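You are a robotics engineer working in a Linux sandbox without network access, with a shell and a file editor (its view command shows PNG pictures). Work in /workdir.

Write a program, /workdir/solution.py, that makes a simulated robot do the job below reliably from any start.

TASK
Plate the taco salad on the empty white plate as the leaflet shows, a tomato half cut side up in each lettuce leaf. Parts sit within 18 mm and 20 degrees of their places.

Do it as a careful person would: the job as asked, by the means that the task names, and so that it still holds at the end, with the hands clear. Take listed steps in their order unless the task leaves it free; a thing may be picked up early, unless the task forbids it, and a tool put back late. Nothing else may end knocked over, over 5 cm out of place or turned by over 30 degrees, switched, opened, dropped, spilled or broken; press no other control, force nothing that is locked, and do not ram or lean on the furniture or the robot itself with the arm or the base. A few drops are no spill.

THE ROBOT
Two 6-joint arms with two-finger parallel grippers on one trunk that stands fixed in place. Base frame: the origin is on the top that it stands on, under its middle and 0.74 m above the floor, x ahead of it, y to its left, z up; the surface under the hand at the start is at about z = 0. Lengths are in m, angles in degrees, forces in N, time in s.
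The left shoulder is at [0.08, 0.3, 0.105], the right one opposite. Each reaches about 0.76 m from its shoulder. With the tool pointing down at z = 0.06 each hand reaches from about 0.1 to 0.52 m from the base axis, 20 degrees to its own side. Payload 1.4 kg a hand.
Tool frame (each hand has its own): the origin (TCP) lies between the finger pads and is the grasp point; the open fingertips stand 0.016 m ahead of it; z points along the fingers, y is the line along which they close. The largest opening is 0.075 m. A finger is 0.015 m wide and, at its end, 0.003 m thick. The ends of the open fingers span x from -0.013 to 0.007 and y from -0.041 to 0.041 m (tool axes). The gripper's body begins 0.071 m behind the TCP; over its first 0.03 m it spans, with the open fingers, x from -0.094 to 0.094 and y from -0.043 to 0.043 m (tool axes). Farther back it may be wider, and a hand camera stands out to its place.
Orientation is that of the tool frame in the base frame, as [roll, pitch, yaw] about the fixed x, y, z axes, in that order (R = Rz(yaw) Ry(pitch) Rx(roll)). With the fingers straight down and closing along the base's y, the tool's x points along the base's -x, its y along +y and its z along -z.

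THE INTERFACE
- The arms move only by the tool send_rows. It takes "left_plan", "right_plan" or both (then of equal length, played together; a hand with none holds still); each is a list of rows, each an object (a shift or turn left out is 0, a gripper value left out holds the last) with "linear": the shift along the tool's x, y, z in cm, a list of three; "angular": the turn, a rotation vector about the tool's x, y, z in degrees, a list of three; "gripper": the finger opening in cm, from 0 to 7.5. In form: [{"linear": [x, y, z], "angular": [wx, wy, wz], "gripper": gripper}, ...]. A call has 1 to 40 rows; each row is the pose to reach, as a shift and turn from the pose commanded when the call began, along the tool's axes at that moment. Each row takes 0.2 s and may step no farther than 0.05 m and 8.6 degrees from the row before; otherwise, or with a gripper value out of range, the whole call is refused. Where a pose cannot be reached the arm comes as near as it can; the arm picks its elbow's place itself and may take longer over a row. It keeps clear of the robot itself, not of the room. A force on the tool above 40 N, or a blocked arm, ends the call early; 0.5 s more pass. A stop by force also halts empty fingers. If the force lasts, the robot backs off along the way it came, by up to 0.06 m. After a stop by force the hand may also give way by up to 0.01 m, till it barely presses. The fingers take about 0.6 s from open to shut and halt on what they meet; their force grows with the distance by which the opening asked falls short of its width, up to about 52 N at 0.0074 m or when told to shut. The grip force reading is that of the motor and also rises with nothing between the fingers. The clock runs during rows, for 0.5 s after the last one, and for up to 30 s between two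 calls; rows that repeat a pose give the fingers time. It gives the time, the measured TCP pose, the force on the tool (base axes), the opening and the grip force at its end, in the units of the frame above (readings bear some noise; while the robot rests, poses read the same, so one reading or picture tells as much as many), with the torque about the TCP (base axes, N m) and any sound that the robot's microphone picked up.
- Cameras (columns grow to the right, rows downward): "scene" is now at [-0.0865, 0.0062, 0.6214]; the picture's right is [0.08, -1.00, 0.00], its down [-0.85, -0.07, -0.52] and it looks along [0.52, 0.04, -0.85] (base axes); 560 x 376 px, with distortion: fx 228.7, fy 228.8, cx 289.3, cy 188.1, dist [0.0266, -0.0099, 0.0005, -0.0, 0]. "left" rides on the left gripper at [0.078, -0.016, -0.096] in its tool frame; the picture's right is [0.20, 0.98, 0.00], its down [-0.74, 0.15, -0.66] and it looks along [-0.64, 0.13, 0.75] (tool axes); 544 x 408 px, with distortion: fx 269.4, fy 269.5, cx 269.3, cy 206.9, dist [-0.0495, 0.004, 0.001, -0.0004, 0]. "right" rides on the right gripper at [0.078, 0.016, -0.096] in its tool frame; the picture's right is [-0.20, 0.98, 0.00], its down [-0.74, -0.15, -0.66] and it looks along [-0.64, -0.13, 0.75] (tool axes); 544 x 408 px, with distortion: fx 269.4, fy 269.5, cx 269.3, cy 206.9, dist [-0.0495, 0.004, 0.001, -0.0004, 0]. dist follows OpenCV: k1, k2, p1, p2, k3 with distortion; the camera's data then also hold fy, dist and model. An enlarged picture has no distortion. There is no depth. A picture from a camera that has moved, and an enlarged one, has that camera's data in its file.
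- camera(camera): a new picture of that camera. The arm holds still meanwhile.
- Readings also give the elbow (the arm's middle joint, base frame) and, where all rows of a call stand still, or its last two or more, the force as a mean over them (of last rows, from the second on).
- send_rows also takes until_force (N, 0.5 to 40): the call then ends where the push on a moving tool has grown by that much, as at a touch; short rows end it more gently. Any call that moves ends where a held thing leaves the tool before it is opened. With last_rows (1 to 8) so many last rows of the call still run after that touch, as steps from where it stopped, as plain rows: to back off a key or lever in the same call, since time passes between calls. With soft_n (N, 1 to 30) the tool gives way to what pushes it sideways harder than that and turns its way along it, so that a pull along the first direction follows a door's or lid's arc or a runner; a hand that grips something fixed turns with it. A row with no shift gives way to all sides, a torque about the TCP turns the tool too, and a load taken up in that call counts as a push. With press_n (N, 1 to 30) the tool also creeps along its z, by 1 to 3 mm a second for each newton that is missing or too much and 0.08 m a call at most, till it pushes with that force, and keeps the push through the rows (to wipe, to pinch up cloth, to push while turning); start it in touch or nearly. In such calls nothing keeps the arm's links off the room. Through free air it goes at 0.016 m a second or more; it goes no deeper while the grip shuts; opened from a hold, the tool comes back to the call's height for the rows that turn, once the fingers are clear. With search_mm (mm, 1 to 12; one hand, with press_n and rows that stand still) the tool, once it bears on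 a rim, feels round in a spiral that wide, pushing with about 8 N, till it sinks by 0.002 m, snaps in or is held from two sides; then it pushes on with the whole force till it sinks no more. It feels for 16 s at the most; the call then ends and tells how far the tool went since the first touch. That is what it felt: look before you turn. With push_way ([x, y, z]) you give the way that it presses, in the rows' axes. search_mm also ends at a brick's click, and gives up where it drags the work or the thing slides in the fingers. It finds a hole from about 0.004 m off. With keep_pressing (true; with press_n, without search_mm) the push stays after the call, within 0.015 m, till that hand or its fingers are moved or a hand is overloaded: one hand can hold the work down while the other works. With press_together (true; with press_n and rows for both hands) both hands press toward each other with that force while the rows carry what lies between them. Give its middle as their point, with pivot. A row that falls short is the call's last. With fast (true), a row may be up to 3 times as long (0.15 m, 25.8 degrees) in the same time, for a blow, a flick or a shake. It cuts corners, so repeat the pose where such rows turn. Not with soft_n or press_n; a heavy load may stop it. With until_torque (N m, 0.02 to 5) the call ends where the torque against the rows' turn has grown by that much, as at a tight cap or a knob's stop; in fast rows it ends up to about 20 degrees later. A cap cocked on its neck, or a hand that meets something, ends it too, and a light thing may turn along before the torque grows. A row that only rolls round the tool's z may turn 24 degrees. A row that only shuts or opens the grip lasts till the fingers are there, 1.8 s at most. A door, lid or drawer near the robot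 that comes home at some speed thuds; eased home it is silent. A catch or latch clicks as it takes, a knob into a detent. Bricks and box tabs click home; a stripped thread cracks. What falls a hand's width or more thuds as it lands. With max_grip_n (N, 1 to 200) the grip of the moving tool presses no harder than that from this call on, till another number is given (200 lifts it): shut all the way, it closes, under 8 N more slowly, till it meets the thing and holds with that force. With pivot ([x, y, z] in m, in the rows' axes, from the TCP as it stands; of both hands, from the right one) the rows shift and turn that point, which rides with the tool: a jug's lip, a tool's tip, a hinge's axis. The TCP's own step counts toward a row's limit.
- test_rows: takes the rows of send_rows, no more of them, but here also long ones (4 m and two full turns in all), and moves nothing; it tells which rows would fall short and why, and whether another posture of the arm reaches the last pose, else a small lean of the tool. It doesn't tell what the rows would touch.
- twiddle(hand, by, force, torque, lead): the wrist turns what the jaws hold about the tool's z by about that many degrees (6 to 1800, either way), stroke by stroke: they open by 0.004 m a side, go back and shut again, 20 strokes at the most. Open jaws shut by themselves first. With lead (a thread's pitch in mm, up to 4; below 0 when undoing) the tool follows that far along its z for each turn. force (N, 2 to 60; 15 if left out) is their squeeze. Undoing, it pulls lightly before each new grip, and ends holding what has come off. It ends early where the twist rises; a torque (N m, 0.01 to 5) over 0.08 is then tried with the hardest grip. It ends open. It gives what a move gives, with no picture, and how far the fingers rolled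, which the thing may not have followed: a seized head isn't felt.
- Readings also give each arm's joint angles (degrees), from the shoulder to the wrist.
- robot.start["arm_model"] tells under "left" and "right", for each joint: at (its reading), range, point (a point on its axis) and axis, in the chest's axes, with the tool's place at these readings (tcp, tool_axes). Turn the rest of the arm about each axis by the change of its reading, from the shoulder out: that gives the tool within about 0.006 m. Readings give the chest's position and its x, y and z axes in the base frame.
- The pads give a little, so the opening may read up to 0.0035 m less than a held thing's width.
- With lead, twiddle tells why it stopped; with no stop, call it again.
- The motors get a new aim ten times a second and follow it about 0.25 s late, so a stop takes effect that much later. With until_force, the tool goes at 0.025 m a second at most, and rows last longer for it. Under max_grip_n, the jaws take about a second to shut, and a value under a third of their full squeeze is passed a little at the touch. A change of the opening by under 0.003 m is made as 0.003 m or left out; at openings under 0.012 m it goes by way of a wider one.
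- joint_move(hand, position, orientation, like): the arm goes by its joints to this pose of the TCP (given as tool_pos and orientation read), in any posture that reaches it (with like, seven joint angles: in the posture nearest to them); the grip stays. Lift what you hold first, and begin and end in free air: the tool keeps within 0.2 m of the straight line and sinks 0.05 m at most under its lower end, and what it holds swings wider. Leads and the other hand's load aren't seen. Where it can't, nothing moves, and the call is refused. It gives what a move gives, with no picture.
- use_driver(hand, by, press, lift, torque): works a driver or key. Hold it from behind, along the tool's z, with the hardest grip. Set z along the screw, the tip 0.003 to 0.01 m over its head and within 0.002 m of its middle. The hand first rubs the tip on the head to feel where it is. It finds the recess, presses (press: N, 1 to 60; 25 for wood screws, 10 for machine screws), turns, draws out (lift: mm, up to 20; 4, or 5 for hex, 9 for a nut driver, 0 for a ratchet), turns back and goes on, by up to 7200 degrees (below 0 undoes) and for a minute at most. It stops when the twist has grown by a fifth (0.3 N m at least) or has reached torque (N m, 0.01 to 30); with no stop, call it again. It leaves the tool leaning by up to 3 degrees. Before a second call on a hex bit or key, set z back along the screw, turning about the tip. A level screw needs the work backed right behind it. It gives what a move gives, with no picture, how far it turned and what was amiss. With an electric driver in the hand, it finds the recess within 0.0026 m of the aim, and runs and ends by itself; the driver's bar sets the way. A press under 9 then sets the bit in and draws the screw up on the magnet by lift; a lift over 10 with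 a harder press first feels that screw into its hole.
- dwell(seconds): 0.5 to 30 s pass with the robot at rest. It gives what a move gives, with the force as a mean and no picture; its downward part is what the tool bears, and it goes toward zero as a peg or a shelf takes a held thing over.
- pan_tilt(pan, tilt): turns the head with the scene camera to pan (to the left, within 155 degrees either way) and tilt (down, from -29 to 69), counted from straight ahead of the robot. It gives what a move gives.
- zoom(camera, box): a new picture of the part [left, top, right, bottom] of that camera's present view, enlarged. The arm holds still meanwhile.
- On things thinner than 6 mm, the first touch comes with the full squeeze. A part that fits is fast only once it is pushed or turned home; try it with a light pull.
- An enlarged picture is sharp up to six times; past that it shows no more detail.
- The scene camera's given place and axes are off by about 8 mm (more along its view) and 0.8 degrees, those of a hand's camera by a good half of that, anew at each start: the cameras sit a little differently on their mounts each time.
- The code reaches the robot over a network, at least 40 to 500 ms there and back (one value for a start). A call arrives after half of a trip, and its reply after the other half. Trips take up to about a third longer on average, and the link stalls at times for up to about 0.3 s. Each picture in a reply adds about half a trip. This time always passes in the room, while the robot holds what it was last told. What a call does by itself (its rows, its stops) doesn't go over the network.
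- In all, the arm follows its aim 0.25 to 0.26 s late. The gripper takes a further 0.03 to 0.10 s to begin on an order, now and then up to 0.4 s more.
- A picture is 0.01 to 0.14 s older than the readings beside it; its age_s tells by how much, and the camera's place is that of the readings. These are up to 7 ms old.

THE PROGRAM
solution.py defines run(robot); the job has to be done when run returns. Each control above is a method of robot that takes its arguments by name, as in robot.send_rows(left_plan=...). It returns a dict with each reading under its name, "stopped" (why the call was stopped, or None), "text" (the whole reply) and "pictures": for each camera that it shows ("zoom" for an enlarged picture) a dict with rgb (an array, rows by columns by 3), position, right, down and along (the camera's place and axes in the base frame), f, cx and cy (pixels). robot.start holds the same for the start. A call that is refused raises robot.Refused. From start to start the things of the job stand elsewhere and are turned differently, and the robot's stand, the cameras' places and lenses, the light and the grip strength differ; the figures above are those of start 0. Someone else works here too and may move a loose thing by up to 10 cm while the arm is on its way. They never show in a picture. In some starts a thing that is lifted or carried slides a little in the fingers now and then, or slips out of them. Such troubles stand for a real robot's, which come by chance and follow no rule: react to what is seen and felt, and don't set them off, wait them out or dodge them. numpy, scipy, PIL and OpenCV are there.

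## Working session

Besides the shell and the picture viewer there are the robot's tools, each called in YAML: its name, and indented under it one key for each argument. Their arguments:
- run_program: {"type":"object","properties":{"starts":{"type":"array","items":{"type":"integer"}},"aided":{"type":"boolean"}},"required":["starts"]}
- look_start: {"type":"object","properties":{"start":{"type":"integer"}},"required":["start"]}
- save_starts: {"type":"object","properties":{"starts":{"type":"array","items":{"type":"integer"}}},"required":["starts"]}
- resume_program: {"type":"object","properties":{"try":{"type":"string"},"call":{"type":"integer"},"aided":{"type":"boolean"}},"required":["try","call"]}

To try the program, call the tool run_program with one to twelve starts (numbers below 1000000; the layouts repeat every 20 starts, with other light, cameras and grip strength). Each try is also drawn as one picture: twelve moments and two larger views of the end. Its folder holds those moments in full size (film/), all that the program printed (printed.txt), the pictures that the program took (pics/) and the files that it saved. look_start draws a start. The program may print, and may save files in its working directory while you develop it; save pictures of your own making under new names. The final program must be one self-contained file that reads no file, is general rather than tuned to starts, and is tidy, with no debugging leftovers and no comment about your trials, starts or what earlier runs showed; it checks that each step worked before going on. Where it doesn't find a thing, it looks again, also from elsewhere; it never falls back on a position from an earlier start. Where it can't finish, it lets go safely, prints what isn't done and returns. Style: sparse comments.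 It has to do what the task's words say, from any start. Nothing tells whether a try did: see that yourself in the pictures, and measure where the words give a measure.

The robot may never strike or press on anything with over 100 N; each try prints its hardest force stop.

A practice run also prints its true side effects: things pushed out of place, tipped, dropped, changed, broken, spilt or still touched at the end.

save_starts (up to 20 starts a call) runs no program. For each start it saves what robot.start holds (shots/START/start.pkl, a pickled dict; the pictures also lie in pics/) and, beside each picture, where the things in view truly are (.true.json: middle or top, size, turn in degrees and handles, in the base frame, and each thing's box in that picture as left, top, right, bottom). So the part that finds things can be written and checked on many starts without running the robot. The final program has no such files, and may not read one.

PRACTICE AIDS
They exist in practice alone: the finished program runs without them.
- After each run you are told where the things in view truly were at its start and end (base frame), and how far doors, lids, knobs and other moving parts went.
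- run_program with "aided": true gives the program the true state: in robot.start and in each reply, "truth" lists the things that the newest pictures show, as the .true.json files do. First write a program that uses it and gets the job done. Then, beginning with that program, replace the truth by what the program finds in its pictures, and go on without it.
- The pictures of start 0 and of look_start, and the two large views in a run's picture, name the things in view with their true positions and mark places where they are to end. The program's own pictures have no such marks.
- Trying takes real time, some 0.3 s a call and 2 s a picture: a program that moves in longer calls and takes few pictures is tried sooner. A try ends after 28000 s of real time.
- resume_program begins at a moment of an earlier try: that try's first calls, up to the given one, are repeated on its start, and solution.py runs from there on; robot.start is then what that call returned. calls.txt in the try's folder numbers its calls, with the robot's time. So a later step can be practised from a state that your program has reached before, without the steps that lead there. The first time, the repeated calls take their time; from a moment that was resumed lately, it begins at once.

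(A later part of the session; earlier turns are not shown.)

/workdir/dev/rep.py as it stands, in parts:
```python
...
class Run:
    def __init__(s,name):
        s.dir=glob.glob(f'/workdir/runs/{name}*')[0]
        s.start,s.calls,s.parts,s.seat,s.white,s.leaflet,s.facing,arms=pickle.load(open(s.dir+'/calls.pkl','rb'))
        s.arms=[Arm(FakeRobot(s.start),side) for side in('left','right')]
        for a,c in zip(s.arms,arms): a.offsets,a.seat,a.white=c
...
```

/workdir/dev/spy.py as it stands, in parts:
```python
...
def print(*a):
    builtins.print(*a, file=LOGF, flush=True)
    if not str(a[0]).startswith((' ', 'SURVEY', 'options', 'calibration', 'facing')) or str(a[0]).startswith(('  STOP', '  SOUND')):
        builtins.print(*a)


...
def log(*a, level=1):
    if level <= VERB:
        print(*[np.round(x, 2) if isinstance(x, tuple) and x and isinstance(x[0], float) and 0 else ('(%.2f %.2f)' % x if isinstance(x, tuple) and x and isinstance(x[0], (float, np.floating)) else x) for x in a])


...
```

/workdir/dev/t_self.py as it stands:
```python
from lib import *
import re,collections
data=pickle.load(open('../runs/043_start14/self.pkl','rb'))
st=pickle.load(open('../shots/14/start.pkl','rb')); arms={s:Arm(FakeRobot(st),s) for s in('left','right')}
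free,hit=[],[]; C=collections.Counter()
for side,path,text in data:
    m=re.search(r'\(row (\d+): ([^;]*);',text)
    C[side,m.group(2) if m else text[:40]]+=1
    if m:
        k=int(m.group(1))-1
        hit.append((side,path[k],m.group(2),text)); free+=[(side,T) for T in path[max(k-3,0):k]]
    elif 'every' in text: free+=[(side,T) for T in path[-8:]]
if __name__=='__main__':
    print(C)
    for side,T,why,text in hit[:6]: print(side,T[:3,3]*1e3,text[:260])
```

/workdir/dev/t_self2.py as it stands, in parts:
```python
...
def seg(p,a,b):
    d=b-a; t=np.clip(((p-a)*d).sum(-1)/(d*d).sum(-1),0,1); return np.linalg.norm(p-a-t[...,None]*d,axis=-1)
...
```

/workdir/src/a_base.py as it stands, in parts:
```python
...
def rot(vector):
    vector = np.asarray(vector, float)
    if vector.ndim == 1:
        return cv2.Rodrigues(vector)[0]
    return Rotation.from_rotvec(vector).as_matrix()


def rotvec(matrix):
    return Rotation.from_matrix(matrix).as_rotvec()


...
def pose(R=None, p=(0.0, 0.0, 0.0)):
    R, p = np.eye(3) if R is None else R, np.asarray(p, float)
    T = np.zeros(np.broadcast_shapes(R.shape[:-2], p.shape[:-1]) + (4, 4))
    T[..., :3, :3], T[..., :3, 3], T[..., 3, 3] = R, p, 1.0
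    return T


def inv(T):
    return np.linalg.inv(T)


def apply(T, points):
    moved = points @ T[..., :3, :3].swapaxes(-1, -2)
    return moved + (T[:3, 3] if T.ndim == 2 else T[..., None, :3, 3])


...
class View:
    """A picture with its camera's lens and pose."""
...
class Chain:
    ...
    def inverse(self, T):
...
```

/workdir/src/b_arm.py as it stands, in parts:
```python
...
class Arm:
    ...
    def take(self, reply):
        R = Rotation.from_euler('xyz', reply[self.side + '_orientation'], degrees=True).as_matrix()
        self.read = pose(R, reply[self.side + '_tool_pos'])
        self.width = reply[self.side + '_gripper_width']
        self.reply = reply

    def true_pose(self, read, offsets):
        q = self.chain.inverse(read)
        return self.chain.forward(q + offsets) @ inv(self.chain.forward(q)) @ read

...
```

```bash
cd /workdir/dev && cat > t_lag.py <<'E'
from rep import *
for name in sys.argv[1:]:
    r=Run(name); A={a.side:a for a in r.arms}
    for i,(n,k,rep) in enumerate(r.calls):
        if n=='send_rows':
            for a in r.arms:
                if a.side+'_plan' in k: a.take(rep); last=(i,len(k[a.side+'_plan']))
        if n=='camera' and k['camera']!='scene':
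            a=A[k['camera']]; v=View(rep['pictures'][a.side]); now=v.given@inv(a.mount); d=(now-a.read)[:3,3]*1e3
            if np.linalg.norm(d)>2.5: print(name,i+1,a.side,last,'moved',d,np.degrees(rotvec(now[:3,:3]@a.read[:3,:3].T)),'q',a.reply[a.side+'_joint angles'],a.read[:3,3]*1e3,a.reply[a.side+'_contact_force'],rep['pictures'][a.side].get('age_s'))
E
python t_lag.py 012_start7 012_start14; sed -n 195,206p ../runs/012_start7/calls.txt | tr '\n' ';'
```

```text
012_start7 85 right (83, 16) moved [ 9.9  7.6 11.3] [ 2.4 -3.2  0.1] q [39.8, 55.2, 0.0, 27.2, 76.5, 63.4, -47.4] [437.5  73.9 115.4] [-4.4, -4.1, -2.4] 0.019
012_start7 219 right (217, 18) moved [ 0.4  0.1 -9.7] [-0.8  0.7  0. ] q [46.6, 55.1, 0.0, 25.6, 74.3, 98.0, 45.0] [428.3  99.5 121.4] [-0.4, -1.6, -2.1] 0.02
012_start7 226 right (224, 3) moved [-4.7 -2.9 -4.7] [-1.2  1.2  0.2] q [46.9, 54.1, 0.0, 28.0, 75.5, 98.7, 45.5] [419.6  92.6 116.2] [1.9, 0.8, 0.1] 0.024
012_start7 240 right (238, 23) moved [-2.3 -4.2 -9.9] [-1.8  1.1 -0. ] q [55.9, 59.1, 0.0, 19.2, 71.6, 83.8, -11.5] [364.6 166.8 119.8] [-0.8, -2.7, -0.4] 0.044
012_start7 260 right (258, 23) moved [-1.3 -3.   3.2] [-0.3  0.1  0.1] q [56.0, 59.1, 0.0, 24.8, 69.8, 83.6, -11.5] [360.1 163.1  91.4] [-1.8, -3.3, 0.3] 0.021
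012_start7 324 left (322, 20) moved [ 1.6  2.1 -0.2] [-0.1 -0.2  0.1] q [60.8, 16.5, 0.0, 92.5, 74.1, 92.0, -93.1] [267.1  31.3  96.9] [-0.6, 1.9, -0.8] 0.023
012_start7 344 left (342, 23) moved [2.9 1.8 0.2] [-0.1 -0.1 -0. ] q [65.1, -5.4, 0.0, 121.6, 61.3, 110.9, -108.1] [260.5 101.4 100.1] [0.5, 2.5, -1.8] 0.028
012_start7 351 left (349, 3) moved [2.8 1.9 0.3] [-0.1 -0.1 -0.1] q [66.4, -5.8, 0.0, 120.9, 63.0, 110.9, -107.0] [254.5 100.6 104.2] [0.6, 0.5, -1.7] 0.042
012_start7 400 left (398, 14) moved [1.4 2.  0.3] [-0.2 -0.2  0. ] q [59.0, 39.2, 0.0, 65.6, 79.6, 95.9, -54.2] [308.6 -12.   72.2] [-2.7, 3.9, -2.7] 0.047
012_start14 158 left (156, 3) moved [-2.6 -0.3 -0.2] [-0. -0.  0.] q [35.8, 37.2, 0.0, 63.1, 83.3, 88.5, -99.9] [426.4  83.6  89.1] [5.2, -2.8, 0.4] 0.094
012_start14 173 left (171, 20) moved [-2.8 -0.7  0.1] [-0. -0.  0.] q [45.6, 23.3, 0.0, 91.2, 69.2, 83.8, -70.2] [315.5  72.1  58.1] [-1.5, 1.5, -0.3] 0.076
195 420.3 s send_rows;196 422.4 s send_rows;197 425.4 s send_rows;198 429.9 s send_rows;199 430.4 s camera;200 435.3 s send_rows;201 437.0 s send_rows;202 438.7 s send_rows;203 440.6 s send_rows;204 442.0 s send_rows;205 444.2 s send_rows;206 450.4 s send_rows;
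```

```bash
cd /workdir/dev && cat > t_lag2.py <<'E'
from rep import *
r=Run(sys.argv[1]); lo,hi=map(int,sys.argv[2:4]); A={a.side:a for a in r.arms}; t0=0
for i,(n,k,rep) in enumerate(r.calls):
    if n=='send_rows':
        for a in r.arms:
            if a.side+'_plan' in k:
                rows=k[a.side+'_plan']; P=np.array([a.aim@pose(rot(np.radians(w['angular'])),np.array(w['linear'])/100) for w in rows])
                a.take(rep); a.aim=a.read if rep['stopped'] else P[-1]
                if lo<=i+1<=hi:
                    q=np.degrees(a.chain.inverse(P))
                    print(i+1,a.side[0],len(rows),round(rep['time']-t0,1),'aim',a.aim[:3,3]*1e3,'off',(a.read-a.aim)[:3,3]*1e3,'qaim',q[-1],'dq',np.degrees(a.chain.inverse(a.read))-q[-1],'min elbow',q[:,2].min().round(),'F',rep[a.side+'_contact_force'])
        t0=rep['time']
    elif n=='camera' and lo<=i+1<=hi and k['camera']!='scene':
        a=A[k['camera']]; now=View(rep['pictures'][a.side]).given@inv(a.mount); print(i+1,'cam off',(now-a.aim)[:3,3]*1e3, 'true',(a.true_pose(now,a.offsets))[:3,3]*1e3,[t['centre'] for t in rep['truth'] if 'tomato' in t['name'] and t['centre'][2]>.02])
E
python t_lag2.py 012_start7 196 204;python t_lag2.py 012_start7 237 243; python t_lag2.py 012_start7 297 305
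```

```text
196 r 5 2.1 aim [ 378.3 -329.5   32.8] off [0.8 1.1 0.9] qaim [  1.6  10.5 114.3  49.5  88.5 -77.1] dq [ 0.2 -0.  -0.2  0.   0.   0.1] min elbow 111.0 F [2.4, -0.3, -0.1]
197 r 1 3.0 aim [ 378.3 -329.5   32.8] off [-0.9  1.8 -0.9] qaim [  1.6  10.5 114.3  49.5  88.5 -77.1] dq [ 0.3 -0.1  0.3 -0.2 -0.   0.1] min elbow 114.0 F [2.6, -0.7, 1.0]
198 r 17 4.5 aim [421.2  88.   70.9] off [2.8 1.5 5.3] qaim [46.3 60.3 25.8 77.1 98.2 44.6] dq [-0.1 -1.7  2.4 -2.2 -0.1 -0.2] min elbow 26.0 F [-3.6, -4.4, -0.2]
199 cam off [3.7 2.1 6.9] true [428.2  58.5  64.8] [[0.418, 0.055, 0.023]]
200 r 17 5.4 aim [ 376.9 -327.8   63.3] off [ 0.8 -0.3 -1.5] qaim [  1.9   8.2 109.8  56.4  88.4 -77. ] dq [-0.   0.2  0.1 -0.4  0.1  0.1] min elbow 35.0 F [2.0, 0.7, -0.2]
201 r 3 1.7 aim [ 376.9 -327.8   61.8] off [-0.8 -0.3 -0.5] qaim [  1.9   8.3 110.   56.1  88.4 -77. ] dq [ 0.1 -0.2  0.3 -0.2  0.2  0.1] min elbow 110.0 F [1.0, -0.7, -0.5]
202 r 3 1.7 aim [ 377.2 -327.7   46.9] off [-0.1 -0.5  1.3] qaim [  1.9   9.2 112.4  52.7  88.4 -77. ] dq [ 0.  -0.5  0.3 -0.3  0.2  0.1] min elbow 111.0 F [-0.1, 0.3, 0.1]
203 r 4 1.9 aim [ 377.4 -327.2   31.7] off [1.2 0.3 1.2] qaim [  2.   10.4 114.7  49.3  88.4 -76.9] dq [ 0.2 -0.3  0.1 -0.4  0.3  0.2] min elbow 113.0 F [-0.5, 0.2, 0.8]
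204 r 1 1.4 aim [ 377.4 -327.2   31.7] off [ 0.2  0.6 -0.3] qaim [  2.   10.4 114.7  49.3  88.4 -76.9] dq [ 0.1 -0.   0.1 -0.2 -0.1  0.1] min elbow 115.0 F [-0.6, -0.8, 1.0]
237 r 5 2.0 aim [ 487.1 -367.2   29.2] off [-0.1 -1.6  3.8] qaim [-10.4  24.9  97.2  33.3  82.  -16.7] dq [-0.3 -0.5 -0.   0.2 -0.2 -0.2] min elbow 96.0 F [-0.7, -0.1, 0.5]
238 r 1 3.0 aim [ 487.1 -367.2   29.2] off [ 0.8 -0.5  4.1] qaim [-10.4  24.9  97.2  33.3  82.  -16.7] dq [-0.1 -0.5 -0.2  0.2 -0.2  0. ] min elbow 97.0 F [-0.3, -0.3, 1.6]
239 r 23 5.8 aim [359.7 163.7 112.8] off [4.9 3.1 7. ] qaim [ 56.1  57.   24.4  69.9  83.6 -11.6] dq [-0.2  1.7 -4.6  1.4  0.1  0. ] min elbow 22.0 F [-0.8, -2.7, -0.4]
240 cam off [ 2.6 -1.1 -2.9] true [372.9 133.2  94.5] [[0.361, 0.127, 0.052]]
241 r 22 6.4 aim [ 486.5 -367.5  120.6] off [-0.2  1.1 -0.7] qaim [-10.5  21.3  81.3  52.3  81.8 -16.6] dq [ 0.1 -0.2  0.4 -0.4  0.   0.1] min elbow 23.0 F [-0.7, 1.1, 0.3]
242 r 3 1.5 aim [ 486.5 -367.5  119.9] off [-0.5  0.9  0. ] qaim [-10.5  21.3  81.5  52.2  81.8 -16.6] dq [ 0.1 -0.2  0.2 -0.1  0.1  0.2] min elbow 81.0 F [-0.7, 0.2, -0.6]
243 r 6 2.3 aim [ 487.7 -367.7   48.3] off [-0.8 -1.7  1.5] qaim [-10.5  23.5  94.9  36.6  81.8 -16.6] dq [-0.2 -0.4  0.2 -0.  -0.  -0.1] min elbow 83.0 F [0.9, 0.0, 0.9]
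297 r 5 2.1 aim [ 488.1 -364.9   29.8] off [ 0.1 -0.8  3. ] qaim [-10.7  26.6  94.1  38.8  75.  -39.4] dq [-0.1 -0.6  0.3 -0.2 -0.1 -0.1] min elbow 93.0 F [-0.7, -0.5, 1.7]
298 r 1 2.9 aim [ 488.1 -364.9   29.8] off [0.6 0.3 3. ] qaim [-10.7  26.6  94.1  38.8  75.  -39.4] dq [ 0.1 -0.5  0.1 -0.2  0.1  0.2] min elbow 94.0 F [-0.8, 0.0, 0.5]
299 r 23 6.0 aim [357.  163.4 112.4] off [ 1.  -5.  -9.1] qaim [ 56.5  58.   22.4  71.6  84.1 -11.4] dq [-0.4  0.1  1.5  0.1 -0.2 -0.4] min elbow 18.0 F [-1.7, -2.9, -0.8]
300 cam off [ 0.6 -4.8 -9.4] true [368.  129.2  88.3] [[0.363, 0.135, 0.066]]
301 r 4 2.8 aim [366.3 175.5 104.9] off [-0.6 -2.8 -9.4] qaim [ 56.4  59.   23.2  67.4  84.3 -11.6] dq [-0.1  1.1 -0.4  0.9 -0.  -0.1] min elbow 17.0 F [0.2, -0.6, -0.6]
302 r 4 2.6 aim [358.7 164.5  39.1] off [0. 0. 0.] qaim [ 56.4  63.6  22.   67.5  84.3 -11.6] dq [ 0.   0.4  4.7  0.1 -0.  -0. ] min elbow 19.0 F [2.3, 4.0, 1.2]
303 r 1 1.4 aim [358.7 164.5  39.1] off [1.6 1.5 5.2] qaim [ 56.4  64.   26.6  67.6  84.2 -11.7] dq [ 0.  -0.8  0.5 -0.7  0.2 -0. ] min elbow 27.0 F [0.9, -0.4, -1.0]
304 r 6 2.2 aim [357.3 158.1  93.7] off [-0.6 -1.1 -6.5] qaim [ 56.2  62.6  16.9  75.7  84.4 -11.8] dq [ 0.1 -2.7  6.9 -3.6  0.3 -0.1] min elbow 16.0 F [2.1, 3.4, -0.1]
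305 r 3 1.6 aim [356.4 156.4 113. ] off [-0.5 -0.6  4.1] qaim [ 56.3  57.7  22.4  73.1  84.7 -11.9] dq [ 0.  -1.9  2.9 -1.6 -0.  -0. ] min elbow 19.0 F [2.0, 3.6, 2.0]
```

```bash
cd /workdir/dev && cat > t_lag3.py <<'E'
from rep import *
for name in sys.argv[1:]:
    r=Run(name); D={'left':[],'right':[]}
    for i,(n,k,rep) in enumerate(r.calls):
        if n=='send_rows':
            for a in r.arms:
                if a.side+'_plan' in k:
                    rows=k[a.side+'_plan']; P=a.aim@pose(rot(np.radians(rows[-1]['angular'])),np.array(rows[-1]['linear'])/100)
                    a.take(rep); a.aim=a.read if rep['stopped'] else P
                    q=np.degrees(a.chain.inverse(P)); dq=np.degrees(a.chain.inverse(a.read))-q
                    if not rep['stopped'] and abs(dq).max()<10: D[a.side].append((q[2],abs(dq[1:4]).max(),q[1]))
    for s,d in D.items():
        d=np.array(d); print(name,s,' '.join(f"{lo}-{hi}:n{m.sum()},{np.median(d[m,1]):.1f},{d[m,1].max():.1f}" for lo,hi in zip((0,20,30,35,40,45,50,60,80),(20,30,35,40,45,50,60,80,180)) for m in [(d[:,0]>=lo)&(d[:,0]<hi)] if m.any()))
E
python t_lag3.py 012_start7 012_start14 012_start1 011_start0 011_start1 010_start0
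```

```text
012_start7 left 45-50:n7,0.4,0.7 60-80:n21,0.6,1.3 80-180:n58,0.6,1.5
012_start7 right 0-20:n1,6.9,6.9 20-30:n12,2.6,4.9 30-35:n2,1.6,2.1 35-40:n4,0.7,1.7 40-45:n3,0.6,1.5 45-50:n2,1.0,1.1 50-60:n5,0.3,1.0 60-80:n11,0.3,1.4 80-180:n122,0.4,1.3
012_start14 left 20-30:n2,4.2,4.4 30-35:n4,3.8,6.1 45-50:n2,2.2,2.2 50-60:n9,1.8,2.7 60-80:n17,1.7,2.7 80-180:n58,1.4,6.7
012_start14 right 20-30:n3,4.3,4.8 30-35:n1,1.1,1.1 40-45:n1,7.7,7.7 45-50:n5,6.9,7.2 80-180:n50,0.7,9.0
012_start1 left 20-30:n2,4.2,4.4 30-35:n4,3.8,6.1 45-50:n2,2.2,2.2 50-60:n9,1.8,2.7 60-80:n17,1.7,2.7 80-180:n58,1.4,6.7
012_start1 right 20-30:n3,4.3,4.8 30-35:n1,1.1,1.1 40-45:n1,7.7,7.7 45-50:n5,6.9,7.2 80-180:n50,0.7,9.0
011_start0 left 20-30:n1,2.7,2.7 45-50:n4,0.4,0.7 60-80:n7,0.4,0.6 80-180:n81,0.4,0.9
011_start0 right 20-30:n4,1.7,2.8 30-35:n6,1.3,2.7 35-40:n1,1.3,1.3 40-45:n2,0.4,0.4 45-50:n3,0.9,1.5 50-60:n13,0.5,1.1 60-80:n15,0.5,0.6 80-180:n30,0.3,0.8
011_start1 left 60-80:n15,0.6,1.2 80-180:n6,0.4,0.6
011_start1 right 80-180:n1,0.7,0.7Traceback (most recent call last):
  File "/workdir/dev/t_lag3.py", line 3, in <module>
    r=Run(name); D={'left':[],'right':[]}
  File "/workdir/dev/rep.py", line 5, in __init__
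    s.start,s.calls,s.parts,s.seat,s.white,s.leaflet,s.facing,arms=pickle.load(open(s.dir+'/calls.pkl','rb'))
    ^^^^^^^^^^^^^^^^^^^^^^^^^^^^^^^^^^^^^^^^^^^^^^^^^^^^^^^^^^^^^^
ValueError: not enough values to unpack (expected 8, got 2)
```

```bash
cd /workdir/dev && sed -i "s#s.dir=glob.glob(f'/workdir/runs/{name}\*')\[0\]#s.dir=sorted(glob.glob(f'/workdir/runs/{name}*'))[0]#" rep.py && cat > t_self4.py <<'E'
exec(open('t_self2.py').read().split('names=')[0])
from scipy.special import expit
foot=np.array([.06,-.3,0])
def balls(x):
    return np.array([[0,0,0],[x[0],x[1],-.06],[x[0],-x[1],-.06],[x[2],0,-.1],[x[3],0,x[4]]]),np.array([x[5],x[6],x[6],x[7],x[8]])
def dist(x):
    c,r=balls(x); p=apply(T,c)
    post=seg(p,np.array([0,0,0]),np.array([x[9],0,.6]))-.03-r
    ft=seg(p,foot,foot+[0,0,x[10]])-x[11]-r
    return np.c_[post,ft]
x0=np.array([-.03,.035,.08,-.04,-.17,.03,.04,.03,.05,-.08,.1,.05])
def loss(x,w):
    d=dist(x); m=-w*np.log(np.exp(-d/w).sum(1)); p=expit(-m/w).clip(.003,.997)
    return -(5*y*np.log(p)+(1-y)*np.log(1-p)).sum()+(((x-x0)/.02)**2).sum()
x=x0
for w in(.008,.004): x=minimize(loss,x,args=(w,),method='L-BFGS-B',options=dict(maxiter=80)).x; print(x*1e3,loss(x,w))
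m=dist(x).min(1)
for t in(-.02,-.01,0,.005,.01,.02,.03): print(t,'hits missed',(m[y==1]>t).sum(),'free lost',(m[y==0]<t).sum(),'of',(y==0).sum())
E
python t_self4.py
```

```text
[  -1.4   26.9   72.2  -47.2  -97.4   25.4   40.2   29.3   75.4 -140.2   99.2   66.4] 1416.6919867970478
[  -3.8   15.7   71.3  -45.5  -91.8   25.    57.9   36.2   81.4 -161.2   97.7   61.9] 1570.551600049038
-0.02 hits missed 219 free lost 11 of 7085
-0.01 hits missed 161 free lost 68 of 7085
0 hits missed 73 free lost 303 of 7085
0.005 hits missed 35 free lost 517 of 7085
0.01 hits missed 13 free lost 780 of 7085
0.02 hits missed 2 free lost 1292 of 7085
0.03 hits missed 1 free lost 1829 of 7085
```

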